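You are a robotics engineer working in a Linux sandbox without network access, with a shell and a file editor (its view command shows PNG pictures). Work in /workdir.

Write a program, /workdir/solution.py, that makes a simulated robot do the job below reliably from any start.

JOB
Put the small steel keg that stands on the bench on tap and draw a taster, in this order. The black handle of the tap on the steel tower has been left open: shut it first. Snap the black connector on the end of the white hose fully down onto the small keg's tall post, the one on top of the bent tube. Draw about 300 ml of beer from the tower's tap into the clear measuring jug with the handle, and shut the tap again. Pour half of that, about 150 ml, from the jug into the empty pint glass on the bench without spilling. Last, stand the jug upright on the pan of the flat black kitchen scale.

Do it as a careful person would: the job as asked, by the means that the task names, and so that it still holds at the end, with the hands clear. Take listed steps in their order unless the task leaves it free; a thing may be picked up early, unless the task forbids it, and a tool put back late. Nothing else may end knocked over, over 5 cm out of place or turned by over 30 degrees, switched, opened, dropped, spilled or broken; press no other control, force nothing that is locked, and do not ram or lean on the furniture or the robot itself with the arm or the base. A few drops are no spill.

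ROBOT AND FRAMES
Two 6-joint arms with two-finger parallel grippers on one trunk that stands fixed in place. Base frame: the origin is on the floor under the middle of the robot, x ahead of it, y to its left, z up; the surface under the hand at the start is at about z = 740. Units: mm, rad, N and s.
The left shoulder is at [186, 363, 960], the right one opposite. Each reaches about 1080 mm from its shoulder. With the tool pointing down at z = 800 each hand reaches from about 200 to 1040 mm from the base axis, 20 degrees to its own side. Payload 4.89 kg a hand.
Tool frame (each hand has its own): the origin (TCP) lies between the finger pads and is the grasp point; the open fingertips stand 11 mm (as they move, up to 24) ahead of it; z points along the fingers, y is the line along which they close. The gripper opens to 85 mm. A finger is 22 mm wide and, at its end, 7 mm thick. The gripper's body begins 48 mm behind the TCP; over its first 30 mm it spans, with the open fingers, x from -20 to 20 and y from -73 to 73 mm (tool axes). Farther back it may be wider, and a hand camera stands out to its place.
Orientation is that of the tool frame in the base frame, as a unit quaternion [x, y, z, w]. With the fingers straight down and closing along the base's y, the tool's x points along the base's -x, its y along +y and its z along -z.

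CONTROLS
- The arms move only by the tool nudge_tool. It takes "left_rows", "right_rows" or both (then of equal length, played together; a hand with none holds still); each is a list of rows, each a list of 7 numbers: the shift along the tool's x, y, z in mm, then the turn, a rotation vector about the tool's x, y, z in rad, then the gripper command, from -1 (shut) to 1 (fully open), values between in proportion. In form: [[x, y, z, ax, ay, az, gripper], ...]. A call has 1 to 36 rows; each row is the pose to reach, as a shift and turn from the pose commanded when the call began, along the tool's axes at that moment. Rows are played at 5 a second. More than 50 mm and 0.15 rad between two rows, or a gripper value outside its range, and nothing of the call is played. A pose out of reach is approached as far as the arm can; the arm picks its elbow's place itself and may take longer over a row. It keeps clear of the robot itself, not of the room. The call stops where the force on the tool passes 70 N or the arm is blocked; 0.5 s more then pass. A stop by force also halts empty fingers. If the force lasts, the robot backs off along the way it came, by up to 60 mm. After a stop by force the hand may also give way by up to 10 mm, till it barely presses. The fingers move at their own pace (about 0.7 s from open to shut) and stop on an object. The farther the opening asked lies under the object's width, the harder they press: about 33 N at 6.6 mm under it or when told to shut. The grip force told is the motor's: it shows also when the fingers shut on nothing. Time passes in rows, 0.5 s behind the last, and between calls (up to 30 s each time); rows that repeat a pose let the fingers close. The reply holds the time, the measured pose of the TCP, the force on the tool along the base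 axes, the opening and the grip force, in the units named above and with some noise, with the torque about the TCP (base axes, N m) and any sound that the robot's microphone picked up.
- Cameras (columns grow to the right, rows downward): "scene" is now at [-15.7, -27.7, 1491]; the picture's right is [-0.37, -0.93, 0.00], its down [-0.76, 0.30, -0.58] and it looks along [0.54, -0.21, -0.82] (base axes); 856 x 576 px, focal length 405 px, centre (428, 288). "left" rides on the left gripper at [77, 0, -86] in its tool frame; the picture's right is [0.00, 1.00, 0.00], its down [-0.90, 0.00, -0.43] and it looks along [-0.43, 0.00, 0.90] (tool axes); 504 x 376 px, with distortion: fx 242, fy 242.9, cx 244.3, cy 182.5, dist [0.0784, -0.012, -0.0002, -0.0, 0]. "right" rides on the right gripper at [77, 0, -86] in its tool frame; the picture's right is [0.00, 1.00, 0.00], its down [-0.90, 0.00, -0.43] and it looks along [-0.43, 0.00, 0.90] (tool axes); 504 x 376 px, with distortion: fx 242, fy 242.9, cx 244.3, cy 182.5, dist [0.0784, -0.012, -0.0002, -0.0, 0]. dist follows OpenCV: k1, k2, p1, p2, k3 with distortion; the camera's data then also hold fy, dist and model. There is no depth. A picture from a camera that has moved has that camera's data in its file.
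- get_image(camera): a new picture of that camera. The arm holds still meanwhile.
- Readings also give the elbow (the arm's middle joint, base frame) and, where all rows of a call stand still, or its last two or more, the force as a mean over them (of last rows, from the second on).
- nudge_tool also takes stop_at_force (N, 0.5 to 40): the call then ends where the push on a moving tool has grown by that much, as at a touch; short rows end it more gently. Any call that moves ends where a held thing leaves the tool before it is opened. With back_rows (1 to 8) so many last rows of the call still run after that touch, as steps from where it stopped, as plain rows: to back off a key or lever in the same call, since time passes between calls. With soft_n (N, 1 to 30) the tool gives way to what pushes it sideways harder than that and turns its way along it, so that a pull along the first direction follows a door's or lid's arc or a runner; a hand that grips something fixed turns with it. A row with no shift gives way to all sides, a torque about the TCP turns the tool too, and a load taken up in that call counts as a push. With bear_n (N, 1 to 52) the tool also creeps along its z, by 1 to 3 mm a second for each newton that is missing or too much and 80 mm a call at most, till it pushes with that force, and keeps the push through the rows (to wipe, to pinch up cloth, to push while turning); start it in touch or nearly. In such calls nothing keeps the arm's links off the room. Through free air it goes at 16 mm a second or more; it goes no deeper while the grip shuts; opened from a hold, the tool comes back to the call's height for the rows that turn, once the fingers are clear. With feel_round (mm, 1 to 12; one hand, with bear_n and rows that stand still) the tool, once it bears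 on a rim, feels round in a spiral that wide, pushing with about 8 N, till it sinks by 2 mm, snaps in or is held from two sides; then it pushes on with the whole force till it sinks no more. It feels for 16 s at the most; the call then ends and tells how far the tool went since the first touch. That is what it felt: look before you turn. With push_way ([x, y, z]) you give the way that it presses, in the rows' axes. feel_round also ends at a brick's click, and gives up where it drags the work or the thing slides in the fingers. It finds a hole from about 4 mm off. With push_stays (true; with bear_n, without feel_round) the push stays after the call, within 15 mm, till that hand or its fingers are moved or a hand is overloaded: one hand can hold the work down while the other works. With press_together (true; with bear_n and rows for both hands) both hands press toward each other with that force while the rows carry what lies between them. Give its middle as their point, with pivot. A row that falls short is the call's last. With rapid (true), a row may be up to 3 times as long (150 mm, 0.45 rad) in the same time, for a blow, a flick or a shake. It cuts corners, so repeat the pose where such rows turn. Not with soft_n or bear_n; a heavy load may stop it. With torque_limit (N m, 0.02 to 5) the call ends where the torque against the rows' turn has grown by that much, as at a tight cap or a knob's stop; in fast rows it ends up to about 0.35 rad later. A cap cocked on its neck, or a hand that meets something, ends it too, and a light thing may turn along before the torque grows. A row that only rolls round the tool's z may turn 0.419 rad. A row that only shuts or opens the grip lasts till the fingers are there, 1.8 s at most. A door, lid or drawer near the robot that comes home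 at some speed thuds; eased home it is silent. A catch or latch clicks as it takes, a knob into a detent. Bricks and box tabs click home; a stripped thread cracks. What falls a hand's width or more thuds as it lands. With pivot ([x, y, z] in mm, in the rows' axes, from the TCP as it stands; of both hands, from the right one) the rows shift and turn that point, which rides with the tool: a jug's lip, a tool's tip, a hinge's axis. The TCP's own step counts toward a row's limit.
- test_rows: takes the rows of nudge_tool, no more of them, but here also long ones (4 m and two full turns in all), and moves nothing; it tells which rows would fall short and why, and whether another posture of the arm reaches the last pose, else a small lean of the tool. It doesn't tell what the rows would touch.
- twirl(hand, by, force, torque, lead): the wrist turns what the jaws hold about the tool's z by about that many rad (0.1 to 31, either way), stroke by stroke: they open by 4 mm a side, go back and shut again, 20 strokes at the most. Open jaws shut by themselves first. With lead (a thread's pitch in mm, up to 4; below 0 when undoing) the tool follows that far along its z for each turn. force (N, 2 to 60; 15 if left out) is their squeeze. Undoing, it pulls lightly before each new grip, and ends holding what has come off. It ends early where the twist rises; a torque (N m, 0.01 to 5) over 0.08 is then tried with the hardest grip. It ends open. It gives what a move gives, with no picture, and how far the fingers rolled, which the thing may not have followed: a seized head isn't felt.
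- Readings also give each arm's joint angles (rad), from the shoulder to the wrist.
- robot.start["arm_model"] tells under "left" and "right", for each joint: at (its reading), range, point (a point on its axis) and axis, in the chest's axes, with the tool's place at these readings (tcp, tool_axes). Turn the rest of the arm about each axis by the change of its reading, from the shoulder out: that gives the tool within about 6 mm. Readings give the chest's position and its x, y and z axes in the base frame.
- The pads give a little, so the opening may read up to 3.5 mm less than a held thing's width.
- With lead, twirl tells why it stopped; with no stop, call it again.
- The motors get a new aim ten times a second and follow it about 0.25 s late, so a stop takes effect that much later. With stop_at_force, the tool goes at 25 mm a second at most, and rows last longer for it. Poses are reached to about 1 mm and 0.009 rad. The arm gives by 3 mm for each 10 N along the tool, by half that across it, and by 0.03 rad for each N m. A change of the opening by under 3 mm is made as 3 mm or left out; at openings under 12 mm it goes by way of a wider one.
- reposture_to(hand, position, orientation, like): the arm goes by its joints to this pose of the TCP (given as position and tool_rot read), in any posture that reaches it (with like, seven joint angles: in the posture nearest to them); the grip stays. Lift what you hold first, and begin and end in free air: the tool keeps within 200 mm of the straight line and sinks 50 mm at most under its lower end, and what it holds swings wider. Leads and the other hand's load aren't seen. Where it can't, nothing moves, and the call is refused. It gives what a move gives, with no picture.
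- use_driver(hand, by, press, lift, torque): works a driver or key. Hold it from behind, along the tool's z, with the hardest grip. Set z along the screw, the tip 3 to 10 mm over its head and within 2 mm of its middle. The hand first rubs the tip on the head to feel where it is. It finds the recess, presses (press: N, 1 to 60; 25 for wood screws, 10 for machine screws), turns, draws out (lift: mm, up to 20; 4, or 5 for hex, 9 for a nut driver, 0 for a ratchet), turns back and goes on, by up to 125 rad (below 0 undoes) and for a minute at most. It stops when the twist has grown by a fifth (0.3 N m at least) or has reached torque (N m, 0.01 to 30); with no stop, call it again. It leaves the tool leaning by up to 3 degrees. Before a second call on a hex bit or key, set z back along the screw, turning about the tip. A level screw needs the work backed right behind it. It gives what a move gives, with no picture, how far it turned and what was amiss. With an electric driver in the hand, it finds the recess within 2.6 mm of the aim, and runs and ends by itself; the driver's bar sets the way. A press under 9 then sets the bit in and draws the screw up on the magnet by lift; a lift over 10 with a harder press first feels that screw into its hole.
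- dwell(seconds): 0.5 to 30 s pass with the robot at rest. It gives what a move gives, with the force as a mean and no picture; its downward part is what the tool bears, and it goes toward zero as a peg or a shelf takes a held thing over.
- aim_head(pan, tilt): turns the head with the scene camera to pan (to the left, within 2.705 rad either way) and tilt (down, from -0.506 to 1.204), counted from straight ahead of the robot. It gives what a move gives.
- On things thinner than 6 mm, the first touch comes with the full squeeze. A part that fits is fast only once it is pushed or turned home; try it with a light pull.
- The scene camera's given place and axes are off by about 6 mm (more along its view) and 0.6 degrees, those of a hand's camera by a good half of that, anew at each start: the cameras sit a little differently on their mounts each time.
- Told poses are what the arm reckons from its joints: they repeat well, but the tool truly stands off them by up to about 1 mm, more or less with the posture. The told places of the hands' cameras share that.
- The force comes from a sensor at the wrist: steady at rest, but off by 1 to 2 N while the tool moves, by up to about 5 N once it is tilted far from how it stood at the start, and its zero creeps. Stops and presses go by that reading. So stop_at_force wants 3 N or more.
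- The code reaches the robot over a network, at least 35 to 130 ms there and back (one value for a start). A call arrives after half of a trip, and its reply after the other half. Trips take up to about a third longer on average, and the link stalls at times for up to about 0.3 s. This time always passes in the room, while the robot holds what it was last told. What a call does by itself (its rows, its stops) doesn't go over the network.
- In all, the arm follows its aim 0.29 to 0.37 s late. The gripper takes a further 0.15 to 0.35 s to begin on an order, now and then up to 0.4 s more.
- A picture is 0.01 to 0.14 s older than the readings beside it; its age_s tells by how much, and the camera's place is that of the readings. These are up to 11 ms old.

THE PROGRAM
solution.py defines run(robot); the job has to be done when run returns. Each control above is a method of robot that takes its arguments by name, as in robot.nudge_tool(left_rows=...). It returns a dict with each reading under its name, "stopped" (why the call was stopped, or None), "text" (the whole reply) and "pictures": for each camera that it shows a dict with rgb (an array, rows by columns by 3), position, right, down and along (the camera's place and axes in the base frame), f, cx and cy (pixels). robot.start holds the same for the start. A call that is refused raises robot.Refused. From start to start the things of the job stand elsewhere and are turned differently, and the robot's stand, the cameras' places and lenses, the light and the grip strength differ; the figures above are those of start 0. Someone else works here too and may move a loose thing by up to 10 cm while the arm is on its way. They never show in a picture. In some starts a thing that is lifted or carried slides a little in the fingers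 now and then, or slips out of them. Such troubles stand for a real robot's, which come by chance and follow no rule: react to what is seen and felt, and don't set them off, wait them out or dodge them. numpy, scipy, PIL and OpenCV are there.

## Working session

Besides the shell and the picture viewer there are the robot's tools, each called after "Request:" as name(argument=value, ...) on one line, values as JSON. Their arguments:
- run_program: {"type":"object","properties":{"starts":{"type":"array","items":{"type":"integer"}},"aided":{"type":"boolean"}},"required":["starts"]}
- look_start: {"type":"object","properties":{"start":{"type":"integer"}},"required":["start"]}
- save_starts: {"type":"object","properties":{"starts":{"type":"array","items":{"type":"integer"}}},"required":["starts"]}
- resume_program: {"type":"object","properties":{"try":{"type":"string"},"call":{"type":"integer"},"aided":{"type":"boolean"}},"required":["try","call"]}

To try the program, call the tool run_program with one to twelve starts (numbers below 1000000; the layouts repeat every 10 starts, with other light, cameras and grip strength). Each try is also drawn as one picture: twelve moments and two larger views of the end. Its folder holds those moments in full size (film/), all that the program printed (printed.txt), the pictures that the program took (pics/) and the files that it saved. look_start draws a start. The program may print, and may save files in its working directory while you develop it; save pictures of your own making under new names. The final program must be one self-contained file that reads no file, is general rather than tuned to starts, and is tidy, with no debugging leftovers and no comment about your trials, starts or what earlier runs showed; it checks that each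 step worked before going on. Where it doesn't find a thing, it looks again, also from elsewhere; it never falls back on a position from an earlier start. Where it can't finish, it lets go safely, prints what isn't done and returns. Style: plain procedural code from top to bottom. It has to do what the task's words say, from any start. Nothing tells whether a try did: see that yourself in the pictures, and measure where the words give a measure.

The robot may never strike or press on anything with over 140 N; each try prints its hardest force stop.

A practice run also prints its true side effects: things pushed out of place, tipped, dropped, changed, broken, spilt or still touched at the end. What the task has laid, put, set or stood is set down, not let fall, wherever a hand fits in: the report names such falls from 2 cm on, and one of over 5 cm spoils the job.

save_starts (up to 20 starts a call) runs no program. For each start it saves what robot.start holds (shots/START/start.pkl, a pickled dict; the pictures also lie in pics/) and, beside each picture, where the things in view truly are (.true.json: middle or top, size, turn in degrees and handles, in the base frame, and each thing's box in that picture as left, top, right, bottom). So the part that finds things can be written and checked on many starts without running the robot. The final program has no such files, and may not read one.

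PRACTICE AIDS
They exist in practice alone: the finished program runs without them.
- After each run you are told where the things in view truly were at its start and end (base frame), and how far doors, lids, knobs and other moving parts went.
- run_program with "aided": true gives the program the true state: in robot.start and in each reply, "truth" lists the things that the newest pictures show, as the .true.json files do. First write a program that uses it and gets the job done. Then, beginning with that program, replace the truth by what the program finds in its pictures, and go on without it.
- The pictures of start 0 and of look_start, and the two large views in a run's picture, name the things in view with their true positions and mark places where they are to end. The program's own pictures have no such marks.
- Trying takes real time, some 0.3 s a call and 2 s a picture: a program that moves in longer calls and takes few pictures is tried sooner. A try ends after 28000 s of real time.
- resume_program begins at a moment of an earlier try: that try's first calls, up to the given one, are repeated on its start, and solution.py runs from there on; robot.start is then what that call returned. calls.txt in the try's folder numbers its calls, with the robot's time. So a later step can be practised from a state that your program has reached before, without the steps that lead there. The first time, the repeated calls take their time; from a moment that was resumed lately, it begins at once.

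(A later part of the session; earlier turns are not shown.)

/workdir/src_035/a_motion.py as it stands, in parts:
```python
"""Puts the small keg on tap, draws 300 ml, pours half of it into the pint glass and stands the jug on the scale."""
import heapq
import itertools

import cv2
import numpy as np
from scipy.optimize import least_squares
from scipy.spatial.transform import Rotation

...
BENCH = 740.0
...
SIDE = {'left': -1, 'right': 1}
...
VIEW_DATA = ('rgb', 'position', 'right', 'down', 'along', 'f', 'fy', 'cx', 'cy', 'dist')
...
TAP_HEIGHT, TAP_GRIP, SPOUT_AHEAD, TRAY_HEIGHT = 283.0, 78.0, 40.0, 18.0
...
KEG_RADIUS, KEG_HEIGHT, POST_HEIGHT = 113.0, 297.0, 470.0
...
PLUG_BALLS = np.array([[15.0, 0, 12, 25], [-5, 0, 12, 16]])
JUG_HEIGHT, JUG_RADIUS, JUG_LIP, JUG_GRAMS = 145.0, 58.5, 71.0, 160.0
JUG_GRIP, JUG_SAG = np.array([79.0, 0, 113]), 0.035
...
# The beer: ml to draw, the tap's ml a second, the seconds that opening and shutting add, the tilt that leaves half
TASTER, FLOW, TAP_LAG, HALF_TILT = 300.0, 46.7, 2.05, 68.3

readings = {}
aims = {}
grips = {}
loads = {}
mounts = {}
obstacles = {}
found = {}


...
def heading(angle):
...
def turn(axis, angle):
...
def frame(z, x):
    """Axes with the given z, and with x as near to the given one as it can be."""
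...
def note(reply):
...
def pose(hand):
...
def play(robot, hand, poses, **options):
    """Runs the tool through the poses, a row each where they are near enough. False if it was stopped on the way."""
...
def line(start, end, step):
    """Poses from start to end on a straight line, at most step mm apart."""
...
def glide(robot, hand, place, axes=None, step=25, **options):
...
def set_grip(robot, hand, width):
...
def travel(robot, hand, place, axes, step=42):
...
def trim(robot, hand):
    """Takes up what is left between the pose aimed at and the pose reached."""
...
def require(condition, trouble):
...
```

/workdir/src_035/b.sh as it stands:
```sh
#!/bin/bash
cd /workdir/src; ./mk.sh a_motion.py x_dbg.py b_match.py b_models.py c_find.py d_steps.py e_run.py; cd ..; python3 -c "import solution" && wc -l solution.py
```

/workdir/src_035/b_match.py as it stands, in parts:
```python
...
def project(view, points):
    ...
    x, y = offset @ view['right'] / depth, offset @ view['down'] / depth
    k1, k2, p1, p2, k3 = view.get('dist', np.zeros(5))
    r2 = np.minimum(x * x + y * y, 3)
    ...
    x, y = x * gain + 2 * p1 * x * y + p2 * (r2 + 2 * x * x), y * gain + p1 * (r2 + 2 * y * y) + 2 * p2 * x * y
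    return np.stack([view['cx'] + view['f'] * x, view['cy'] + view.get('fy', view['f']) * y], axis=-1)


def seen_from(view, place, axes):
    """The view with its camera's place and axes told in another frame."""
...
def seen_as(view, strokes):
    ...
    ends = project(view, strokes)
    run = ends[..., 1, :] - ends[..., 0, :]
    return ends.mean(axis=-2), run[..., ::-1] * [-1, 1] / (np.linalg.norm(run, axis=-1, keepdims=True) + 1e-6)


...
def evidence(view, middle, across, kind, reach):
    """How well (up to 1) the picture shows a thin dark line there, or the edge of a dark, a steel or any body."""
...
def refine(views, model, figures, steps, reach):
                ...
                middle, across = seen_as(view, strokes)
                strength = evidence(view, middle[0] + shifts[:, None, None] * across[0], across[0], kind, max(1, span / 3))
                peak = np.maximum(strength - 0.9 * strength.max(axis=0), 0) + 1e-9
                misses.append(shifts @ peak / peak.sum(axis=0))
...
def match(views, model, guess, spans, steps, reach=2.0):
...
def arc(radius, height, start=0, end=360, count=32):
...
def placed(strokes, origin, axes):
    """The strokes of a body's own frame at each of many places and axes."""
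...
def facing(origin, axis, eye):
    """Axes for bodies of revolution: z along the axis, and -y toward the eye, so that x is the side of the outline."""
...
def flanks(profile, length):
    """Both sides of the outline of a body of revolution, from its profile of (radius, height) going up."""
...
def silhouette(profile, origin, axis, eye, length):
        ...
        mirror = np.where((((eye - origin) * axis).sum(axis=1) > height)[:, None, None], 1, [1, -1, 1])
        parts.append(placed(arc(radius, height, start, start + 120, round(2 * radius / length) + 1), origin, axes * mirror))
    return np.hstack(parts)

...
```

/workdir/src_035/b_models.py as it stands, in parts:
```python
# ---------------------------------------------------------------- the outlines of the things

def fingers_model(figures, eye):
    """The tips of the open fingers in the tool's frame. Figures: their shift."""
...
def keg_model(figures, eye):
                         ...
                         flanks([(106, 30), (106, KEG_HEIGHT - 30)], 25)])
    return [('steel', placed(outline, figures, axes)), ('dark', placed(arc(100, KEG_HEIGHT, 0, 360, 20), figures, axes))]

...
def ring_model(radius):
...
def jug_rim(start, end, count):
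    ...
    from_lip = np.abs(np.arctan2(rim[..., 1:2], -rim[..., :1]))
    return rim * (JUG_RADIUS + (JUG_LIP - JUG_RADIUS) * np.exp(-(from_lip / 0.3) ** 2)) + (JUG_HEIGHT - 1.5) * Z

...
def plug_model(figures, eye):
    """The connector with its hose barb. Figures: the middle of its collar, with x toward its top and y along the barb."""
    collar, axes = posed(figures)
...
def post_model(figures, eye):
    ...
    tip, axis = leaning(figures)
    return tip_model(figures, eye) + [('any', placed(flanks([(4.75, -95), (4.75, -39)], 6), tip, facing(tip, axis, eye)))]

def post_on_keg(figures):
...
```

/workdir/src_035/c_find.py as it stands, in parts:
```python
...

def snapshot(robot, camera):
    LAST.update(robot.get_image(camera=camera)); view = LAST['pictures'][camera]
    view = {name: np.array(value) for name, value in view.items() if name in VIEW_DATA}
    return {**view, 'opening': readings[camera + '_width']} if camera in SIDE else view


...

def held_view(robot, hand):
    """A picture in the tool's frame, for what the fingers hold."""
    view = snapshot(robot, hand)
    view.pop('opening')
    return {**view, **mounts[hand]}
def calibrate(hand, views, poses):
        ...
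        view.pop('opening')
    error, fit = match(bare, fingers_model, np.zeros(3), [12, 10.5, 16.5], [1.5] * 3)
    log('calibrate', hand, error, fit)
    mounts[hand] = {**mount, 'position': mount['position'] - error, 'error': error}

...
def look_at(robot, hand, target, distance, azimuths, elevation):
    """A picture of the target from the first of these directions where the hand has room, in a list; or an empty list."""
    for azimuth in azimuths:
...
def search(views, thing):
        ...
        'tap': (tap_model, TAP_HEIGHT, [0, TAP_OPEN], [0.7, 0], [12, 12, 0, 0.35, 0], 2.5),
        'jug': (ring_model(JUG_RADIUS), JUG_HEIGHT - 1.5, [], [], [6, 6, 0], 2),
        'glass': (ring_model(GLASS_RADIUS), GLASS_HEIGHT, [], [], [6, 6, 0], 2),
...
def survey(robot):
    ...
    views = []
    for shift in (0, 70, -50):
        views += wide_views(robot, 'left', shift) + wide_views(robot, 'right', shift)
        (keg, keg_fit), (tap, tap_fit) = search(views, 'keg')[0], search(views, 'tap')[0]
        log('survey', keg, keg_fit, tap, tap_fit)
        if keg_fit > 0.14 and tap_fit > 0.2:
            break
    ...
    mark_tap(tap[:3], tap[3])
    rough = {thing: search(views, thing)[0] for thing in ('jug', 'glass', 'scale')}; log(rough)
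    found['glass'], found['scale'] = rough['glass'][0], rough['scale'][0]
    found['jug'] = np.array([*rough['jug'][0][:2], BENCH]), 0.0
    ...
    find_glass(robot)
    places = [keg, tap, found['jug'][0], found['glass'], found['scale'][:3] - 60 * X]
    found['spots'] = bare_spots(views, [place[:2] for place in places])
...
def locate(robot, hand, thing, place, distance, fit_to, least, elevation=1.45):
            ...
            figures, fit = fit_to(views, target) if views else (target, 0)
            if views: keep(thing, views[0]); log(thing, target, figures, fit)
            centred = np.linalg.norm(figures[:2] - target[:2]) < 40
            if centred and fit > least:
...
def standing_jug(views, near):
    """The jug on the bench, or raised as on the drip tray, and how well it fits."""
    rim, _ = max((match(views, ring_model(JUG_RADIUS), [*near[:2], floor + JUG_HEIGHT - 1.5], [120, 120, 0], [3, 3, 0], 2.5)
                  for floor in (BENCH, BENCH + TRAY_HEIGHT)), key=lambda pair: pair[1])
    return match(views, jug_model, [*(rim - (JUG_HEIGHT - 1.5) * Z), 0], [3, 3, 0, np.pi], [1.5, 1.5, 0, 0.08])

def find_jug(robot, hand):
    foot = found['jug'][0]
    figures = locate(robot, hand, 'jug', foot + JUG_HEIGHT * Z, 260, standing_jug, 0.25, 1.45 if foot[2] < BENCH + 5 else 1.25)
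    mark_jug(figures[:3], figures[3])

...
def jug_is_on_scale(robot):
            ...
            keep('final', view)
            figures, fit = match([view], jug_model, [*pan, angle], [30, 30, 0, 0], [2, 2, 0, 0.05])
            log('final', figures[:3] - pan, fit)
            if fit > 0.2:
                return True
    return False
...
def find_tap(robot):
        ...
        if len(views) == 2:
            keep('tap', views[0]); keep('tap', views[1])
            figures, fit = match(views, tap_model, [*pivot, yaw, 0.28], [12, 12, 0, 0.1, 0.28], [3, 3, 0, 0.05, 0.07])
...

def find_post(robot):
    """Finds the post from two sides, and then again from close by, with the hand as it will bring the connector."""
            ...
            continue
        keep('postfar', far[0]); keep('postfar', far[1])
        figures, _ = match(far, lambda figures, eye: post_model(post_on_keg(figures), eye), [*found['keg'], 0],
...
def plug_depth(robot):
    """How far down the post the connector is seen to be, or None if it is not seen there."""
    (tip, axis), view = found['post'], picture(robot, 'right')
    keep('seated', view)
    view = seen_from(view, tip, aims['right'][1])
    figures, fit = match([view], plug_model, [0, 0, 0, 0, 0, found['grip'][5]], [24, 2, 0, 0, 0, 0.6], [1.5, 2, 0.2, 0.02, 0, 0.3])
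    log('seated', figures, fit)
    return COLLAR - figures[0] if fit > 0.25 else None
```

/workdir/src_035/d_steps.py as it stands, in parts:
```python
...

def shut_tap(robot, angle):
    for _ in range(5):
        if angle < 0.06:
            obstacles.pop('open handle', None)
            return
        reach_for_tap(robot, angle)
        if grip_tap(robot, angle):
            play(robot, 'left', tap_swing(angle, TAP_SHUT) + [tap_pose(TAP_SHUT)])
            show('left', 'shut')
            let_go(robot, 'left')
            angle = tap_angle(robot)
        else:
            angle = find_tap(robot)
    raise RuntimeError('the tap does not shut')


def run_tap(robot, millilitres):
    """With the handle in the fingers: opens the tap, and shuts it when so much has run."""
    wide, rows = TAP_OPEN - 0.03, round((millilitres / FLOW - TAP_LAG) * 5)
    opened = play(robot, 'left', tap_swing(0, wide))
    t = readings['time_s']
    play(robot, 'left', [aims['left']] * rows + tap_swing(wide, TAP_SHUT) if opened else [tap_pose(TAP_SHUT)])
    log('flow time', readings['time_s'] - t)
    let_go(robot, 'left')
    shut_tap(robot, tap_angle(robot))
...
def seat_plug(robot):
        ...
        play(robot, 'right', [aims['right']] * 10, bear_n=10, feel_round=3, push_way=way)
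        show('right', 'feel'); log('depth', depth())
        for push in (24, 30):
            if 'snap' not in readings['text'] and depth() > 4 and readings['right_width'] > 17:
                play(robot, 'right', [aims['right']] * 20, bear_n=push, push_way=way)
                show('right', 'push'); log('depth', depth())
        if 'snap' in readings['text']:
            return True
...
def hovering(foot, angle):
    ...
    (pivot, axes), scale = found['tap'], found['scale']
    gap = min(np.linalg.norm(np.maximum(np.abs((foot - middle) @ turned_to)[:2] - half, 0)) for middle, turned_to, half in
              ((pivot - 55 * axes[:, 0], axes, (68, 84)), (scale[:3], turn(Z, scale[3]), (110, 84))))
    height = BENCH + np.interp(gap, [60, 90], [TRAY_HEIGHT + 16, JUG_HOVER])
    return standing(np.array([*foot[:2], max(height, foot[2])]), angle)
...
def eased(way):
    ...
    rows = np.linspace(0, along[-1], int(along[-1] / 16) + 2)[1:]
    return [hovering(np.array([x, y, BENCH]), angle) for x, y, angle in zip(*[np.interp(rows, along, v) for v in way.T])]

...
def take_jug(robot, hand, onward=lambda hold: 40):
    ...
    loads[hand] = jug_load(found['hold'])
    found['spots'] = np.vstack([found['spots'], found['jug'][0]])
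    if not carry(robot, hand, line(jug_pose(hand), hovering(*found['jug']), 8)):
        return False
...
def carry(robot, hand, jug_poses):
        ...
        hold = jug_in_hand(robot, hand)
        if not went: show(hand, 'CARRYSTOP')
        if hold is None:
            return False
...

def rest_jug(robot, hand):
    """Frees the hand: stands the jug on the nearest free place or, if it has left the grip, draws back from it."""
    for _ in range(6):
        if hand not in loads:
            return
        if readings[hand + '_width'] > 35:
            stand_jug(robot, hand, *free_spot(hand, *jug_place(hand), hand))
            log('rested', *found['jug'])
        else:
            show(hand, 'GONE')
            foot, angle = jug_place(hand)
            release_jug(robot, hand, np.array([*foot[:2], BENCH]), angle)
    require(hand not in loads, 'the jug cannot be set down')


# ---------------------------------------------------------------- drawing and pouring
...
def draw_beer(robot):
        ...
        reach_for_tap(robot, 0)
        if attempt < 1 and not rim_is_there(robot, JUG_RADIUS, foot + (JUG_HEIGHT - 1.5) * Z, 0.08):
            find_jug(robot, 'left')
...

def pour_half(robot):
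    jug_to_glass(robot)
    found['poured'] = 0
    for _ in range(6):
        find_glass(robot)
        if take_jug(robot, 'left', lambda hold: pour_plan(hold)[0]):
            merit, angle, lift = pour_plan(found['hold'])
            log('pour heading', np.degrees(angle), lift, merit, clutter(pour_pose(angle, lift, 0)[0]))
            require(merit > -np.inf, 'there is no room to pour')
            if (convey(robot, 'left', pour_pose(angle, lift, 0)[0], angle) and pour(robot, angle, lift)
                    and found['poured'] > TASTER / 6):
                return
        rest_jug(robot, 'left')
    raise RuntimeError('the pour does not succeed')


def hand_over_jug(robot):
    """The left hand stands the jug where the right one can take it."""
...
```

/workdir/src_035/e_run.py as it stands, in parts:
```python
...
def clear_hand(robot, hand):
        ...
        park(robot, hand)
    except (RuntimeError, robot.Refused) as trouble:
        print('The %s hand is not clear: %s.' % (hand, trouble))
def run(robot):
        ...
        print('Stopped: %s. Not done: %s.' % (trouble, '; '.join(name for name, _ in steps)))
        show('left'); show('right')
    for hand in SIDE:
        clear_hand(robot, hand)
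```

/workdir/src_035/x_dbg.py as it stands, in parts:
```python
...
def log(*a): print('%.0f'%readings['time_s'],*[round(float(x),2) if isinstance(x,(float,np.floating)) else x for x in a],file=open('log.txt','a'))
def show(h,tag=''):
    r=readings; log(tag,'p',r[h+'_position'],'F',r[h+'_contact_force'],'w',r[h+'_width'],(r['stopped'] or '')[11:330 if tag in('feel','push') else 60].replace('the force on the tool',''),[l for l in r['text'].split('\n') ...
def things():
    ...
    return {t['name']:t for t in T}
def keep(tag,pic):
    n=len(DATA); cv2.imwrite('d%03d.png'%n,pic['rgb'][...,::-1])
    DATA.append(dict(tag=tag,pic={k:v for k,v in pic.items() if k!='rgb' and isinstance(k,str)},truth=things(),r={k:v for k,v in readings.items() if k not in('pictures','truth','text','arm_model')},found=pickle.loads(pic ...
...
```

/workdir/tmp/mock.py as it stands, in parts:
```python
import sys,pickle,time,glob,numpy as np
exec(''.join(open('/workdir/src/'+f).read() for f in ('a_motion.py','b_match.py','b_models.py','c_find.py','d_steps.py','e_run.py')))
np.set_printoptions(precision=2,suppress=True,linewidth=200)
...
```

```bash
cd /workdir/tmp; cat > t_tapang.py <<'EOF'
import pickle,glob,numpy as np,sys,re
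for d in sorted(glob.glob('/workdir/runs/0[23]*_start*')):
    try: D=pickle.load(open(d+'/data.pkl','rb')); L=open(d+'/log.txt').read().split('\n')
    except: continue
    tr=[e['truth']['tap handle'] for e in D if e['tag']=='tapangle' and 'tap handle' in e['truth']]
    if not tr: continue
    f=lambda l:np.array(re.findall(r'\[([-\d\. e+]+)\]',l)[0].split(),float)
    tap=[f(l) for l in L if l.split()[1:3] and l.split()[1]=='tap' and l.split()[2]!='shift']
    ang=[f(l)[4] for l in L if ' tapangle ' in l]
    sh=[re.findall(r'F \[([-\d.]+)',l)[0] for l in L if ' shut p' in l]
    if tap: print(d[14:],'dx %.1f open %.2f'%(tap[0][0]-tr[0]['pivot'][0],tap[0][4]),'F',sh,'true',[t['now'] for t in tr],'seen',[round(float(np.degrees(a)),1) for a in ang])
EOF
python3 t_tapang.py
```

```text
024_start110 dx -1.8 open 0.56 F ['-7.4'] true [0.0, 0.0] seen [-0.0, -0.0]
024_start111 dx 1.4 open 0.58 F ['-14.3'] true [0.0, 0.0] seen [0.6, -0.0]
024_start112 dx -2.5 open 0.51 F ['-2.7'] true [1.2, 0.0] seen [0.6, -0.6]
024_start113 dx -3.1 open 0.55 F ['-6.6'] true [0.0, 0.0] seen [-0.6, -0.0]
024_start114 dx -0.6 open 0.56 F ['-7.6'] true [0.0, 0.1] seen [-0.6, -0.6]
024_start115 dx 0.6 open 0.57 F ['-13.4'] true [0.0, 0.0] seen [-0.6, -1.1]
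025_start116 dx 0.1 open 0.57 F ['-10.7'] true [0.0, 0.0] seen [0.6, 0.0]
025_start117 dx -0.6 open 0.55 F ['-8.7'] true [0.0, 0.0] seen [-0.0, -0.0]
025_start118 dx -1.0 open 0.56 F ['-12.2'] true [0.0, 0.0] seen [-0.6, -0.6]
025_start119 dx 0.5 open 0.54 F ['-6.7'] true [0.0, 0.0] seen [-0.6, -0.6]
025_start121 dx -2.5 open 0.54 F ['-4.4'] true [0.0, -0.0] seen [0.0, 0.0]
025_start123 dx 0.7 open 0.57 F ['-12.6'] true [0.0, 0.0] seen [0.0, 0.0]
026_start118 dx -0.9 open 0.56 F ['-12.0'] true [0.0, 0.0] seen [-0.6, -0.6]
026_start126 dx -1.7 open 0.54 F ['-5.2'] true [0.0, 0.0] seen [-0.0, -0.0]
026_start127 dx -1.5 open 0.55 F ['-7.5'] true [0.0, 0.0] seen [-0.0, -0.0]
026_start130 dx 1.5 open 0.57 F ['-14.8'] true [-0.0, 0.0] seen [0.0, 0.0]
026_start131 dx -1.3 open 0.57 F ['-10.3'] true [0.0, 0.0] seen [0.0, 0.0]
026_start133 dx -1.7 open 0.55 F ['-4.8'] true [0.0, 0.0] seen [-0.6, -0.6]
026_start44 dx 0.2 open 0.57 F ['-10.2'] true [0.0, 0.0] seen [0.0, 0.0]
026_start89 dx 0.7 open 0.57 F ['-8.7'] true [0.0, 0.0] seen [-0.0, -0.0]
037_start154 dx 0.2 open 0.56 F ['-12.8'] true [0.0, 0.0] seen [0.0, -0.0]
037_start155 dx -0.6 open 0.55 F ['-8.8'] true [0.0, 0.0] seen [0.0, -0.6]
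037_start157 dx 0.1 open 0.55 F ['-8.3'] true [0.0, 0.0] seen [-0.0, -0.0]
037_start159 dx -3.7 open 0.49 F ['-3.1'] true [2.1, 0.0] seen [1.7, -0.6]
```

```bash
cd /workdir/tmp; cat > e6.py <<'EOF'
from ed import *
block('d_steps.py','shut_tap','''def shut_tap(robot, angle):
    """Pushes the handle back until its stop is felt, unless it is seen to be fully shut."""
    felt = False
    for _ in range(6):
        if angle < (0.06 if felt else 0.025):
            obstacles.pop('open handle', None)
            return
        reach_for_tap(robot, angle)
        if grip_tap(robot, angle):
            play(robot, 'left', tap_swing(angle, min(angle, 0.04)))
            felt = not glide(robot, 'left', *tap_pose(-0.15), step=1.5, stop_at_force=7)
            show('left', 'shut')
            let_go(robot, 'left')
            angle = tap_angle(robot)
        else:
            angle = find_tap(robot)
    raise RuntimeError('the tap does not shut')
''')
sub('d_steps.py','''    t = readings['time_s']
''','')
sub('d_steps.py','''    log('flow time', readings['time_s'] - t)
''','')
sub('d_steps.py','''    found['spots'] = np.vstack([found['spots'], found['jug'][0]])
''','')
block('d_steps.py','rest_jug','''def rest_jug(robot, hand):
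    """Frees the hand: stands the jug on the nearest safe place or, if it has left the grip, draws back from it."""
    for _ in range(6):
        if hand not in loads:
            return
        foot, angle = jug_place(hand)
        if readings[hand + '_width'] > 35:
            places = found['jug'], free_spot(hand, foot, angle, hand)
            stand_jug(robot, hand, *min(places, key=lambda place: np.linalg.norm((place[0] - foot)[:2])))
            log('rested', *found['jug'])
        else:
            show(hand, 'GONE')
            release_jug(robot, hand, np.array([*foot[:2], BENCH]), angle)
    require(hand not in loads, 'the jug cannot be set down')
''')
sub('c_find.py',"places = [keg, tap, found['jug'][0]","places = [keg, tap[:3] - 150 * heading(tap[3]), found['jug'][0]")
block('d_steps.py','pour_half','''def pour_half(robot):
    """A pour that the weight in the hand does not confirm is made once more, which cannot take too much."""
    jug_to_glass(robot)
    found['poured'], pours = 0, 0
    for _ in range(8):
        find_glass(robot)
        if take_jug(robot, 'left', lambda hold: pour_plan(hold)[0]):
            merit, angle, lift = pour_plan(found['hold'])
            log('pour heading', np.degrees(angle), lift, merit, clutter(pour_pose(angle, lift, 0)[0]))
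            require(merit > -np.inf, 'there is no room to pour')
            if convey(robot, 'left', pour_pose(angle, lift, 0)[0], angle) and pour(robot, angle, lift):
                pours += 1
                if found['poured'] > TASTER / 6 or pours > 1:
                    return
        rest_jug(robot, 'left')
    raise RuntimeError('the pour was broken off too often')
''')
sub('a_motion.py','2.05, 68.3','2.05, 68.8')
sub('c_find.py','''    LAST.update(robot.get_image(camera=camera)); view = LAST['pictures'][camera]
    view = {name: np.array(value) for name, value in view.items() if name in VIEW_DATA}
    return {**view, 'opening': readings[camera + '_width']} if camera in SIDE else view
''','''    reply = robot.get_image(camera=hand)
    log_truth(reply)
    return {name: np.array(value) for name, value in reply['pictures'][hand].items() if name in VIEW_DATA}
''')
sub('c_find.py','def snapshot(robot, camera):','def snapshot(robot, hand):')
block('c_find.py','picture','''def picture(robot, hand):
    """A picture at rest. The camera's place is corrected by what its view of the fingers has shown."""
    note(robot.dwell(seconds=0.5))
    view = {**snapshot(robot, hand), 'opening': readings[hand + '_width']}
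    if hand in mounts:
        view['position'] = view['position'] - pose(hand)[1] @ mounts[hand]['error']
    return view
''')
block('c_find.py','held_view','''def held_view(robot, hand):
    """A picture in the tool's frame, for what the fingers hold."""
    return {**snapshot(robot, hand), **mounts[hand]}
''')
sub('c_find.py',"for thing in ('jug', 'glass', 'scale')}; log(rough)","for thing in ('jug', 'glass', 'scale')}\n    log(rough)")
sub('c_find.py',"            if views: keep(thing, views[0]); log(thing, target, figures, fit)\n","            keep(thing, *views)\n            log(thing, target, figures, fit)\n")
sub('c_find.py',"keep('tap', views[0]); keep('tap', views[1])","keep('tap', *views)")
sub('c_find.py',"keep('postfar', far[0]); keep('postfar', far[1])","keep('postfar', *far)")
sub('d_steps.py',"show('right', 'feel'); log('depth', depth())","show('right', 'feel')\n        log('depth', depth())")
sub('d_steps.py',"show('right', 'push'); log('depth', depth())","show('right', 'push')\n                log('depth', depth())")
sub('d_steps.py',"        if not went: show(hand, 'CARRYSTOP')\n","        show(hand, 'CARRYSTOP', not went)\n")
sub('e_run.py',"show('left'); show('right')","show('left')\n        show('right')")
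sub('x_dbg.py',"def show(h,tag=''):\n","def log_truth(r): LAST.update(r)\ndef show(h,tag='',when=True):\n    if not when: return\n")
sub('x_dbg.py',"def keep(tag,pic):\n","def keep(tag,*pics):\n    for pic in pics: keep1(tag,pic)\ndef keep1(tag,pic):\n")
sub('b_match.py',"view.get('dist', np.zeros(5))","view['dist']")
sub('b_match.py',"view.get('fy', view['f'])","view['fy']")
EOF
python3 e6.py; cat ../src/b.sh
cat > ../src/final.py <<'EOF'
import re,ast,sys
s='\n\n'.join(open('/workdir/src/'+f).read().strip('\n')+'\n' for f in ('a_motion.py','b_match.py','b_models.py','c_find.py','d_steps.py','e_run.py'))
s=re.sub(r'^ *(log|log_truth|show|keep|display)\(.*\n','',s,flags=re.M)
s=re.sub(r'\n{4,}','\n\n\n',s)
t=ast.parse(s)
names=[n.id for n in ast.walk(t) if isinstance(n,ast.Name) and isinstance(n.ctx,ast.Load)]
defs=[n.name for n in t.body if isinstance(n,ast.FunctionDef)]+[x.id for n in t.body if isinstance(n,ast.Assign) for x in ast.walk(n.targets[0]) if isinstance(x,ast.Name)]+[(a.asname or a.name) for n in t.body if isinstance(n,(ast.Import,ast.ImportFrom)) for a in n.names]
print('unused',[d for d in defs if d not in names], 'dupes',[d for d in set(defs) if defs.count(d)>1])
import builtins
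for f in t.body:
    if isinstance(f,ast.FunctionDef):
        st={n.id for n in ast.walk(f) if isinstance(n,ast.Name) and isinstance(n.ctx,ast.Store)}|{a.arg for n in ast.walk(f) if isinstance(n,ast.arguments) for a in n.args+[x for x in (n.kwarg,n.vararg) if x]}|{n.name for n in ast.walk(f) if isinstance(n,(ast.FunctionDef,ast.ExceptHandler)) and n is not f}
        ld={n.id for n in ast.walk(f) if isinstance(n,ast.Name) and isinstance(n.ctx,ast.Load)}
        if ld-st-set(defs)-set(dir(builtins)): print('UNDEFINED',f.name,ld-st-set(defs)-set(dir(builtins)))
        if st-ld-{'_'}: print('unused local',f.name,st-ld-{'_'})
        if st&set(defs): print('shadows',f.name,st&set(defs))
for k,l in enumerate(s.split('\n')):
    if len(l)>120: print('long',k+1,len(l),l.strip()[:60])
open(sys.argv[1],'w').write(s); print(s.count('\n'),'lines')
EOF
python3 ../src/final.py /workdir/tmp/final.py
```

```text
#!/bin/bash
cd /workdir/src; ./mk.sh a_motion.py x_dbg.py b_match.py b_models.py c_find.py d_steps.py e_run.py; cd ..; python3 -c "import solution" && wc -l solution.py
unused ['least_squares'] dupes []
shadows seen_as {'run'}
unused local fingers_model {'eye'}
unused local scale_model {'eye'}
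unused local ring_model {'eye'}
unused local jug_model {'eye'}
unused local rim_arc_model {'eye'}
unused local calibrate {'fit'}
unused local jug_is_on_scale {'figures'}
unused local plug_depth {'axis'}
unused local post_is_there {'figures'}
unused local take_jug {'hold'}
long 369 123 strength = evidence(view, middle[0] + shifts[:, None, None] 
long 444 124 parts.append(placed(arc(radius, height, start, start + 120, 
long 477 121 return [('steel', placed(outline, figures, axes)), ('dark', 
long 520 122 """The connector with its hose barb. Figures: the middle of 
long 562 122 return tip_model(figures, eye) + [('any', placed(flanks([(4.
long 627 122 """A picture of the target from the first of these direction
long 757 124 rim, _ = max((match(views, ring_model(JUG_RADIUS), [*near[:2
long 764 127 figures = locate(robot, hand, 'jug', foot + JUG_HEIGHT * Z, 
long 891 122 robot, 'right', found['keg'] + (POST_HEIGHT - 30) * Z, 240, 
long 902 135 if glide(robot, 'right', figures[:3] + axes @ shift) if near
long 948 131 figures, fit = match([view], plug_model, [0, 0, 0, 0, 0, fou
long 1180 122 gap = min(np.linalg.norm(np.maximum(np.abs((foot - middle) @
long 1240 121 return [hovering(np.array([x, y, BENCH]), angle) for x, y, a
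long 1276 125 found['side'] = next((side for side in sides if here[side] >
1542 lines
```

```bash
cd /workdir; cat > tmp/t_fits.py <<'EOF'
import glob,re,sys,numpy as np,collections
F=collections.defaultdict(list)
for f in sorted(g for p in sys.argv[1:] for g in glob.glob('/workdir/runs/%s_*/log.txt'%p)):
    n=f.split('/')[-2].replace('_start','/')
    for l in open(f):
        w=l.split()
        if len(w)<3 or w[2] in('shift','depth','p','heading'): continue
        if w[1] in('calibrate','jug','glass','scale','connector','jugnear','held','watch','tap','tapangle','postfar','post','plugnear','postheld','seated','scalenear','final'):
            try: F[w[1]].append((float(w[-1]),n))
            except: pass
        if w[1]=='survey':
            v=re.findall(r'\] ([-\d.]+)',l); F['keg'].append((float(v[0]),n)); F['tapfar'].append((float(v[1]),n))
        if w[1]=='plughand': F['plughand'].append((float(re.findall(r'\[([-\d. ]+)\]',l)[-1]),n))
for k,v in F.items(): v.sort(); print('%-10s n=%3d med %.2f low:'%(k,len(v),v[len(v)//2][0]),' '.join('%.2f(%s)'%x for x in v[:5]))
EOF
python3 tmp/t_fits.py 024 025 026 035 037
```

```text
calibrate  n= 60 med 0.52 low: 0.45(024/111) 0.45(037/155) 0.47(026/44) 0.47(037/154) 0.48(024/110)
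keg        n= 30 med 0.35 low: 0.31(026/44) 0.32(026/131) 0.32(035/131) 0.33(024/110) 0.33(025/119)
tapfar     n= 30 med 0.30 low: 0.21(026/133) 0.22(035/133) 0.23(024/115) 0.23(025/123) 0.25(037/155)
jug        n=187 med 0.64 low: -0.04(026/131) -0.02(026/131) -0.02(026/133) -0.01(026/131) 0.00(026/131)
glass      n=147 med 0.78 low: -0.02(026/133) -0.01(035/133) -0.01(035/133) 0.00(024/113) 0.00(025/123)
tap        n= 30 med 0.50 low: 0.44(026/131) 0.45(024/112) 0.45(035/131) 0.45(035/140) 0.45(037/159)
tapangle   n= 60 med 0.67 low: 0.65(024/113) 0.65(024/113) 0.65(026/130) 0.65(035/140) 0.66(024/111)
postfar    n= 30 med 0.69 low: 0.61(026/133) 0.61(035/133) 0.62(024/113) 0.64(025/116) 0.66(025/121)
post       n= 30 med 0.65 low: 0.61(024/114) 0.62(024/112) 0.62(025/121) 0.62(026/44) 0.62(037/159)
connector  n= 31 med 0.60 low: 0.57(025/117) 0.57(026/130) 0.57(026/44) 0.58(024/114) 0.58(025/116)
plugnear   n= 31 med 0.58 low: 0.54(025/117) 0.55(024/114) 0.55(025/116) 0.55(025/121) 0.55(026/126)
plughand   n= 94 med 0.43 low: 0.23(024/112) 0.23(025/121) 0.23(037/154) 0.24(026/44) 0.25(024/114)
postheld   n= 30 med 0.67 low: 0.56(035/131) 0.57(026/131) 0.59(024/114) 0.59(025/121) 0.60(025/116)
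seated     n= 30 med 0.63 low: 0.57(025/116) 0.57(025/123) 0.58(026/89) 0.59(024/111) 0.59(025/119)
jugnear    n=133 med 0.80 low: -0.01(026/44) 0.50(026/44) 0.51(025/118) 0.53(035/148) 0.53(037/154)
held       n=694 med 0.74 low: 0.09(025/116) 0.10(026/89) 0.16(024/111) 0.17(035/148) 0.20(035/146)
watch      n= 60 med 0.17 low: -0.02(024/111) 0.02(024/113) 0.04(024/113) 0.05(024/110) 0.05(025/117)
scale      n= 30 med 0.73 low: 0.68(025/117) 0.69(037/159) 0.70(025/123) 0.70(026/126) 0.70(037/155)
scalenear  n= 27 med 0.55 low: 0.43(024/113) 0.43(026/89) 0.45(035/152) 0.51(035/133) 0.52(024/115)
final      n= 16 med 0.38 low: 0.24(035/152) 0.25(037/154) 0.26(035/146) 0.27(026/44) 0.32(026/130)
```

```bash
cd /workdir; grep -E "^[0-9]+ (glass|survey|\{)" runs/035_start133/log.txt | cut -c1-260 | head -24; grep -hE "^[0-9]+ glass" runs/02[456]*/log.txt runs/03[57]*/log.txt | awk '{print $NF}' | sort -n | uniq -c | awk '{printf "%s×%s ", $2,$1}'
```

```text
40 survey [606.9  -91.29 740.  ] 0.37 [ 918.32   98.11 1023.      0.01    0.56] 0.22
40 {'jug': (array([347.77, 286.19, 883.5 ]), 0.12357726241603043), 'glass': (array([225.6 , 639.56, 889.  ]), -0.008736827408058055), 'scale': (array([ 437.64, -515.43,  758.  ,    0.01]), 0.3786397275671495)}
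80 glass [225.6  639.56 889.  ] [138.58 580.12 889.  ] 0.02
83 glass [225.6  639.56 889.  ] [132.36 553.69 889.  ] 0.04
86 glass [270. 590. 889.] [221.34 532.09 889.  ] 0.01
90 glass [420. 590. 889.] [499.54 708.78 889.  ] 0.09
94 glass [270. 360. 889.] [356.02 272.43 889.  ] 0.03
97 glass [420. 360. 889.] [453.9  371.57 889.  ] -0.01
101 glass [570. 590. 889.] [455.85 493.06 889.  ] 0.03
105 glass [570. 360. 889.] [479.77 403.21 889.  ] -0.01
110 glass [720. 590. 889.] [605.9 477.8 889. ] 0.02
116 glass [270. 130. 889.] [176.96 115.64 889.  ] 0.13
120 glass [420. 130. 889.] [339.1  231.78 889.  ] 0.07
125 glass [720. 360. 889.] [604.95 456.01 889.  ] 0.03
129 glass [570. 130. 889.] [636.6  83.5 889. ] 0.02
134 glass [870. 590. 889.] [762.43 710.24 889.  ] 0.16
140 glass [870. 360. 889.] [867.1  405.66 889.  ] 0.01
145 glass [720. 130. 889.] [706.64 120.62 889.  ] 0.79
313 glass [706.64 120.62 889.  ] [706.73 121.17 889.  ] 0.83
400 glass [706.73 121.17 889.  ] [706.91 120.78 889.  ] 0.83
447 glass [706.91 120.78 889.  ] [706.77 121.24 889.  ] 0.82
-0.02×1 -0.01×2 0.0×4 0.01×9 0.02×8 0.03×7 0.04×7 0.05×3 0.06×1 0.07×2 0.09×2 0.1×1 0.11×1 0.13×2 0.14×1 0.16×1 0.19×1 0.3×1 0.66×1 0.68×1 0.69×2 0.71×2 0.72×1 0.73×3 0.75×2 0.76×2 0.77×5 0.78×1 0.79×5 0.8×4 0.81×8 0.82×11 0.83×24 0.84×4 0.85×8 0.86×9 
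```

```bash
cd /workdir/tmp; cat > e7.py <<'EOF'
from ed import *
sub('a_motion.py','from scipy.optimize import least_squares\n','')
sub('a_motion.py','''"""Puts the small keg on tap, draws 300 ml, pours half of it into the pint glass and stands the jug on the scale."""''',
'''"""Puts the small keg on tap, draws 300 ml, pours half of it into the pint glass and stands the jug on the scale.

The things are found by fitting their outlines to the pictures of the hands' cameras. The left hand works the tap and
pours; the right hand plugs in the connector and puts the jug on the scale. Units are mm, rad, N and s, in the base
frame. A pose is a place with a matrix of axes; obstacles are upright columns (x, y, radius, bottom, top).
"""''')
sub('a_motion.py','''readings = {}
aims = {}
grips = {}
loads = {}
mounts = {}
obstacles = {}
found = {}
''','''readings = {}   # the robot's latest readings
aims = {}       # each hand's commanded pose
grips = {}      # each hand's gripper command
loads = {}      # balls, in the tool's frame, that cover what a hand holds
mounts = {}     # where each hand's camera sits in the tool's frame
obstacles = {}  # the columns that cover each known thing
found = {}      # where the things were last seen, and how they sit in the fingers
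''')
sub('b_match.py','''    run = ends[..., 1, :] - ends[..., 0, :]
    return ends.mean(axis=-2), run[..., ::-1] * [-1, 1] / (np.linalg.norm(run, axis=-1, keepdims=True) + 1e-6)''',
'''    along = ends[..., 1, :] - ends[..., 0, :]
    return ends.mean(axis=-2), along[..., ::-1] * [-1, 1] / (np.linalg.norm(along, axis=-1, keepdims=True) + 1e-6)''')
sub('b_match.py','''                strength = evidence(view, middle[0] + shifts[:, None, None] * across[0], across[0], kind, max(1, span / 3))
''','''                probes = middle[0] + shifts[:, None, None] * across[0]
                strength = evidence(view, probes, across[0], kind, max(1, span / 3))
''')
sub('b_match.py','''        parts.append(placed(arc(radius, height, start, start + 120, round(2 * radius / length) + 1), origin, axes * mirror))
''','''        end = arc(radius, height, start, start + 120, round(2 * radius / length) + 1)
        parts.append(placed(end, origin, axes * mirror))
''')
sub('b_models.py','''    return [('steel', placed(outline, figures, axes)), ('dark', placed(arc(100, KEG_HEIGHT, 0, 360, 20), figures, axes))]''',
'''    return [('steel', placed(outline, figures, axes)),
            ('dark', placed(arc(100, KEG_HEIGHT, 0, 360, 20), figures, axes))]''')
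sub('b_models.py','''"""The connector with its hose barb. Figures: the middle of its collar, with x toward its top and y along the barb."""''',
'''"""The connector with its hose barb. Figures: the pose of its collar, x toward its top and y along the barb."""''')
sub('b_models.py','''    return tip_model(figures, eye) + [('any', placed(flanks([(4.75, -95), (4.75, -39)], 6), tip, facing(tip, axis, eye)))]''',
'''    tube = flanks([(4.75, -95), (4.75, -39)], 6)
    return tip_model(figures, eye) + [('any', placed(tube, tip, facing(tip, axis, eye)))]''')
sub('b_models.py','''# ---------------------------------------------------------------- the outlines of the things
''','''# ---------------------------------------------------------------- the outlines of the things
# A model takes rows of figures and the camera's place. It gives the strokes of the outline, by their kind of evidence.
''')
sub('c_find.py','''"""A picture of the target from the first of these directions where the hand has room, in a list; or an empty list."""''',
'''"""A list with a picture of the target from the first of these directions where the hand has room, if any."""''')
sub('c_find.py','''    rim, _ = max((match(views, ring_model(JUG_RADIUS), [*near[:2], floor + JUG_HEIGHT - 1.5], [120, 120, 0], [3, 3, 0], 2.5)
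                  for floor in (BENCH, BENCH + TRAY_HEIGHT)), key=lambda pair: pair[1])
    return match(views, jug_model, [*(rim - (JUG_HEIGHT - 1.5) * Z), 0], [3, 3, 0, np.pi], [1.5, 1.5, 0, 0.08])''',
'''    rim, _ = max((match(views, ring_model(JUG_RADIUS), [*near[:2], floor + JUG_RIM], [120, 120, 0], [3, 3, 0], 2.5)
                  for floor in (BENCH, BENCH + TRAY_HEIGHT)), key=lambda pair: pair[1])
    return match(views, jug_model, [*(rim - JUG_RIM * Z), 0], [3, 3, 0, np.pi], [1.5, 1.5, 0, 0.08])''')
sub('c_find.py',"JUG_HEIGHT - 1.5, [], []","JUG_RIM, [], []")
sub('b_models.py',"+ (JUG_HEIGHT - 1.5) * Z","+ JUG_RIM * Z")
sub('d_steps.py',"foot + (JUG_HEIGHT - 1.5) * Z","foot + JUG_RIM * Z")
sub('a_motion.py',"JUG_HEIGHT, JUG_RADIUS, JUG_LIP, JUG_GRAMS = 145.0, 58.5, 71.0, 160.0","JUG_HEIGHT, JUG_RIM, JUG_RADIUS, JUG_LIP, JUG_GRAMS = 145.0, 143.5, 58.5, 71.0, 160.0")
sub('c_find.py','''    figures = locate(robot, hand, 'jug', foot + JUG_HEIGHT * Z, 260, standing_jug, 0.25, 1.45 if foot[2] < BENCH + 5 else 1.25)
''','''    elevation = 1.45 if foot[2] < BENCH + 5 else 1.25
    figures = locate(robot, hand, 'jug', foot + JUG_HEIGHT * Z, 260, standing_jug, 0.25, elevation)
''')
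sub('c_find.py','''    for shift in (0, 70, -50):
''','''    for shift, least in ((0, 0.2), (70, 0.17), (-50, 0.12)):
''')
sub('c_find.py',"if keg_fit > 0.14 and tap_fit > 0.2:","if min(keg_fit, tap_fit) > least:")
sub('c_find.py',"            if fit > 0.2:\n                return True","            if fit > 0.15:\n                return True")
sub('c_find.py','''            figures, fit = match([view], jug_model, [*pan, angle], [30, 30, 0, 0], [2, 2, 0, 0.05])
            log('final', figures[:3] - pan, fit)
''','''            _, fit = match([view], jug_model, [*pan, angle], [30, 30, 0, 0], [2, 2, 0, 0.05])
            log('final', fit)
''')
sub('c_find.py','''    error, fit = match(bare, fingers_model, np.zeros(3), [12, 10.5, 16.5], [1.5] * 3)
    log('calibrate', hand, error, fit)
''','''    error, _ = match(bare, fingers_model, np.zeros(3), [12, 10.5, 16.5], [1.5] * 3)
    log('calibrate', hand, error, _)
''')
block('c_find.py','find_post','''def post_from_afar(robot, least):
    """Looks at the keg's top from two sides. False if the tall post does not show well enough."""
    top = found['keg'] + (POST_HEIGHT - 30) * Z
    views = [view for azimuth in (1.6, 2.2)
             for view in look_at(robot, 'right', top, 240, azimuth + np.array([0, -0.15, 0.15, -0.3]), 0.35)]
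    if len(views) < 2:
        return False
    keep('postfar', *views)
    keg, _ = match(views, lambda figures, eye: post_model(post_on_keg(figures), eye), [*found['keg'], 0],
                   [12, 12, 6, np.pi], [4, 4, 3, 0.12])
    figures, fit = match(views, post_model, post_on_keg(keg[None])[0], [2, 2, 6, 0, 0], [2, 2, 2, 0.03, 0.03])
    log('postfar', figures, fit)
    if fit > least:
        mark_post(figures)
    return fit > least


def post_from_near(robot):
    """Corrects the post's place from close by, with the hand turned as it will bring the connector."""
    tip, axes, views = found['post'][0], insert_axes(), []
    for shift in ([0, -50, -70], [0, 45, -70], [10, 0, -45]):
        move = glide if views else travel
        if move(robot, 'right', tip + axes @ shift, axes):
            views.append(picture(robot, 'right'))
            keep('post', views[-1])
    if views:
        glide(robot, 'right', aims['right'][0] - 50 * axes[:, 2])
    if len(views) < 3:
        return False
    figures, fit = match(views, post_model, post_figures(), [9, 9, 6, 0.06, 0.06], [1.5, 1.5, 1.5, 0.03, 0.03])
    log('post', figures, fit)
    if fit > 0.5:
        mark_post(figures)
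    return fit > 0.5


def find_post(robot):
    set_grip(robot, 'right', 85)
    for shift, least in ((40, 0.58), (80, 0.53), (-40, 0.48)):
        if post_from_afar(robot, least) and post_from_near(robot):
            return
        mark_keg(search(wide_views(robot, 'right', shift), 'keg')[0][0])
    raise RuntimeError('the tall post is not to be seen')


def post_is_there(robot):
    """With the connector over the post: whether the post's tip shows below it."""
    view = picture(robot, 'right')
    keep('postheld', view)
    view.pop('opening')
    _, fit = match([view], tip_model, post_figures(), [4, 4, 0, 0, 0], [1, 1, 0.3, 0, 0])
    log('postheld', fit)
    return fit > 0.35
''')
block('d_steps.py','post_is_there','')
sub('c_find.py','''    (tip, axis), view = found['post'], picture(robot, 'right')
    keep('seated', view)
    view = seen_from(view, tip, aims['right'][1])
    figures, fit = match([view], plug_model, [0, 0, 0, 0, 0, found['grip'][5]], [24, 2, 0, 0, 0, 0.6], [1.5, 2, 0.2, 0.02, 0, 0.3])
''','''    view = seen_from(picture(robot, 'right'), found['post'][0], aims['right'][1])
    keep('seated', view)
    figures, fit = match([view], plug_model, [0, 0, 0, 0, 0, found['grip'][5]], [24, 2, 0, 0, 0, 0.6],
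                         [1.5, 2, 0.2, 0.02, 0, 0.3])
''')
sub('d_steps.py','''    gap = min(np.linalg.norm(np.maximum(np.abs((foot - middle) @ turned_to)[:2] - half, 0)) for middle, turned_to, half in
              ((pivot - 55 * axes[:, 0], axes, (68, 84)), (scale[:3], turn(Z, scale[3]), (110, 84))))
''','''    slabs = (pivot - 55 * axes[:, 0], axes, (68, 84)), (scale[:3], turn(Z, scale[3]), (110, 84))
    gap = min(np.linalg.norm(np.maximum(np.abs((foot - middle) @ sides)[:2] - half, 0))
              for middle, sides, half in slabs)
''')
sub('d_steps.py','''    return [hovering(np.array([x, y, BENCH]), angle) for x, y, angle in zip(*[np.interp(rows, along, v) for v in way.T])]''',
'''    xs, ys, angles = [np.interp(rows, along, values) for values in way.T]
    return [hovering(np.array([x, y, BENCH]), angle) for x, y, angle in zip(xs, ys, angles)]''')
block('d_steps.py','take_jug','''def reach_for_jug(robot, hand, onward):
    """Takes the open hand over the jug, turned the way that leaves most room here and is best for what comes next."""
    def merit(side):
        hold = fresh_hold(side)
        return min(2 * room[side], onward(hold)) - 2 * wrist_roll(hand, foot, angle, hold)

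    foot, angle = found['jug']
    room = {side: room_to_grip(hand, foot, angle, side) for side in (1, -1)}
    log('here', room)
    for side in sorted(room, key=merit, reverse=True):
        if room[side] > 0 and travel(robot, hand, *over_jug(foot, angle, side)):
            found['side'] = side
            trim(robot, hand)
            return
    raise RuntimeError('there is no way to the jug')


def take_jug(robot, hand, onward=lambda hold: 40):
    """Finds the jug, grips it, lifts it a little and weighs it. False if it is not held well."""
    grips[hand] = 0.75
    find_jug(robot, hand)
    reach_for_jug(robot, hand, onward)
    if not jug_is_there(robot, hand):
        return False
    found['hold'] = fresh_hold(found['side'])
    place, axes = hold_pose(*standing(*found['jug']), found['hold'])
    glide(robot, hand, place + 60 * Z, axes)
    empty = grams_borne(robot, hand)
    if glide(robot, hand, place, step=15, stop_at_force=8):
        set_grip(robot, hand, 0)
    if not 42 < readings[hand + '_width'] < 56:
        show(hand, 'MISSED')
        set_grip(robot, hand, 75)
        glide(robot, hand, place + 80 * Z)
        return False
    obstacles.pop('jug')
    loads[hand] = jug_load(found['hold'])
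    if not carry(robot, hand, line(jug_pose(hand), hovering(*found['jug']), 8)):
        return False
    found['contents'] = grams_borne(robot, hand) - empty - JUG_GRAMS
    log('contents', found['contents'])
    return True
''')
s=open('e_run.py').read().replace('except (RuntimeError, robot.Refused) as trouble','except Exception as trouble'); open('e_run.py','w').write(s)
sub('e_run.py',"        show('left')\n","        log(__import__('traceback').format_exc())\n        show('left')\n")
EOF
python3 e7.py; python3 ../src/final.py /workdir/tmp/final.py; python3 mock.py "range(10)" | cut -c1-260; ../src/b.sh
```

```text
unused ['run'] dupes []
unused local fingers_model {'eye'}
unused local scale_model {'eye'}
unused local ring_model {'eye'}
unused local jug_model {'eye'}
unused local rim_arc_model {'eye'}
unused local take_jug {'hold'}
1577 lines
((0, 0), (270, 73, -116), (571, 159)) [763 164]@140,s1,q-2.8>65 [434 148]@180,s1,q1.0>38 pour180/L0/24/c0 [436 159]@180,s-1,q-1.2>1 [274  28]@237,s-1,q-1.2>17 [ 358 -470]@210,s-1,q1.4>41 minroom 16 high 55/285 13s
((0, 0), (295, 171, -3), (437, 501)) [761 161]@150,s1,q-1.3>44 [358 394]@258,s1,q1.2>41 pour260/L0/24/c0 [414 368]@260,s-1,q-0.3>4 [278  34]@260,s-1,q-0.2>26 [ 358 -470]@210,s-1,q0.9>39 minroom 17 high 55/277 7s
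((0, 0), (391, 264, 172), (623, 167)) [766 167]@130,s1,q1.5>37 [495 210]@149,s1,q0.8>33 pour149/L0/19/c11 [506 235]@149,s-1,q-2.0>2 [275  30]@121,s-1,q-2.1>21 [ 358 -470]@75,s1,q0.5>36 minroom 10 high 55/252 12s
((100, -50), (363, 298, 36), (709, 122)) [866 117]@130,s1,q-1.1>50 [689 282]@100,s1,q0.8>17 pour100/L0/8/c12 [686 255]@100,s1,q0.1>2 [349  42]@100,s1,q0.1>26 [ 458 -520]@75,s1,q0.7>39 minroom 12 high 55/257 11s
((0, 50), (319, 505, -82), (468, 266)) [758 200]@180,s-1,q-0.5>43 [337 259]@208,s-1,q-1.4>45 pour210/L0/24/c0 [351 198]@210,s-1,q-0.8>5 [277  39]@238,s-1,q-0.6>13 [ 358 -420]@224,s-1,q1.4>38 minroom 18 high 55/267 11s
((50, 50), (323, 135, 150), (586, 205)) [811 211]@150,s1,q1.5>46 [447 200]@180,s1,q1.1>35 pour180/L0/25/c0 [451 205]@180,s-1,q-1.3>1 [327  40]@180,s-1,q-1.3>14 [ 408 -420]@75,s1,q-0.7>38 minroom 17 high 55/257 14s
((0, 0), (271, 222, -61), (619, 170)) [766 167]@130,s1,q-2.2>56 [503 211]@121,s1,q0.8>28 pour149/L0/18/c11 [502 238]@149,s-1,q-2.6>6 [263  31]@121,s-1,q-2.1>24 [ 358 -470]@75,s1,q0.5>36 minroom 7 high 55/273 12s
((50, 0), (302, 342, 78), (522, 216)) [811 161]@150,s1,q-0.7>46 [397 287]@149,s1,q1.2>34 pour149/L0/25/c0 [405 284]@149,s1,q0.9>1 [297  47]@149,s1,q0.9>17 [ 408 -470]@75,s1,q-0.1>42 minroom 17 high 55/263 12s
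((50, 0), (400, 184, -90), (680, 378)) [808 154]@170,s-1,q0.4>34 [490 371]@130,s1,q1.6>32 pour130/L50/11/c60 [606 466]@130,s1,q0.3>None [330  31]@130,s1,q0.3>26 [ 408 -470]@75,s1,q0.2>39 minroom 15 high 73/270 8s
((0, 0), (301, 327, 11), (440, 464)) [761 161]@150,s1,q-1.6>42 [401 344]@278,s1,q1.2>47 pour270/L0/24/c0 [440 329]@270,s-1,q0.2>4 [281  44]@270,s-1,q0.1>22 [ 358 -470]@210,s-1,q0.7>41 minroom 17 high 55/279 8s
1656 solution.py
```

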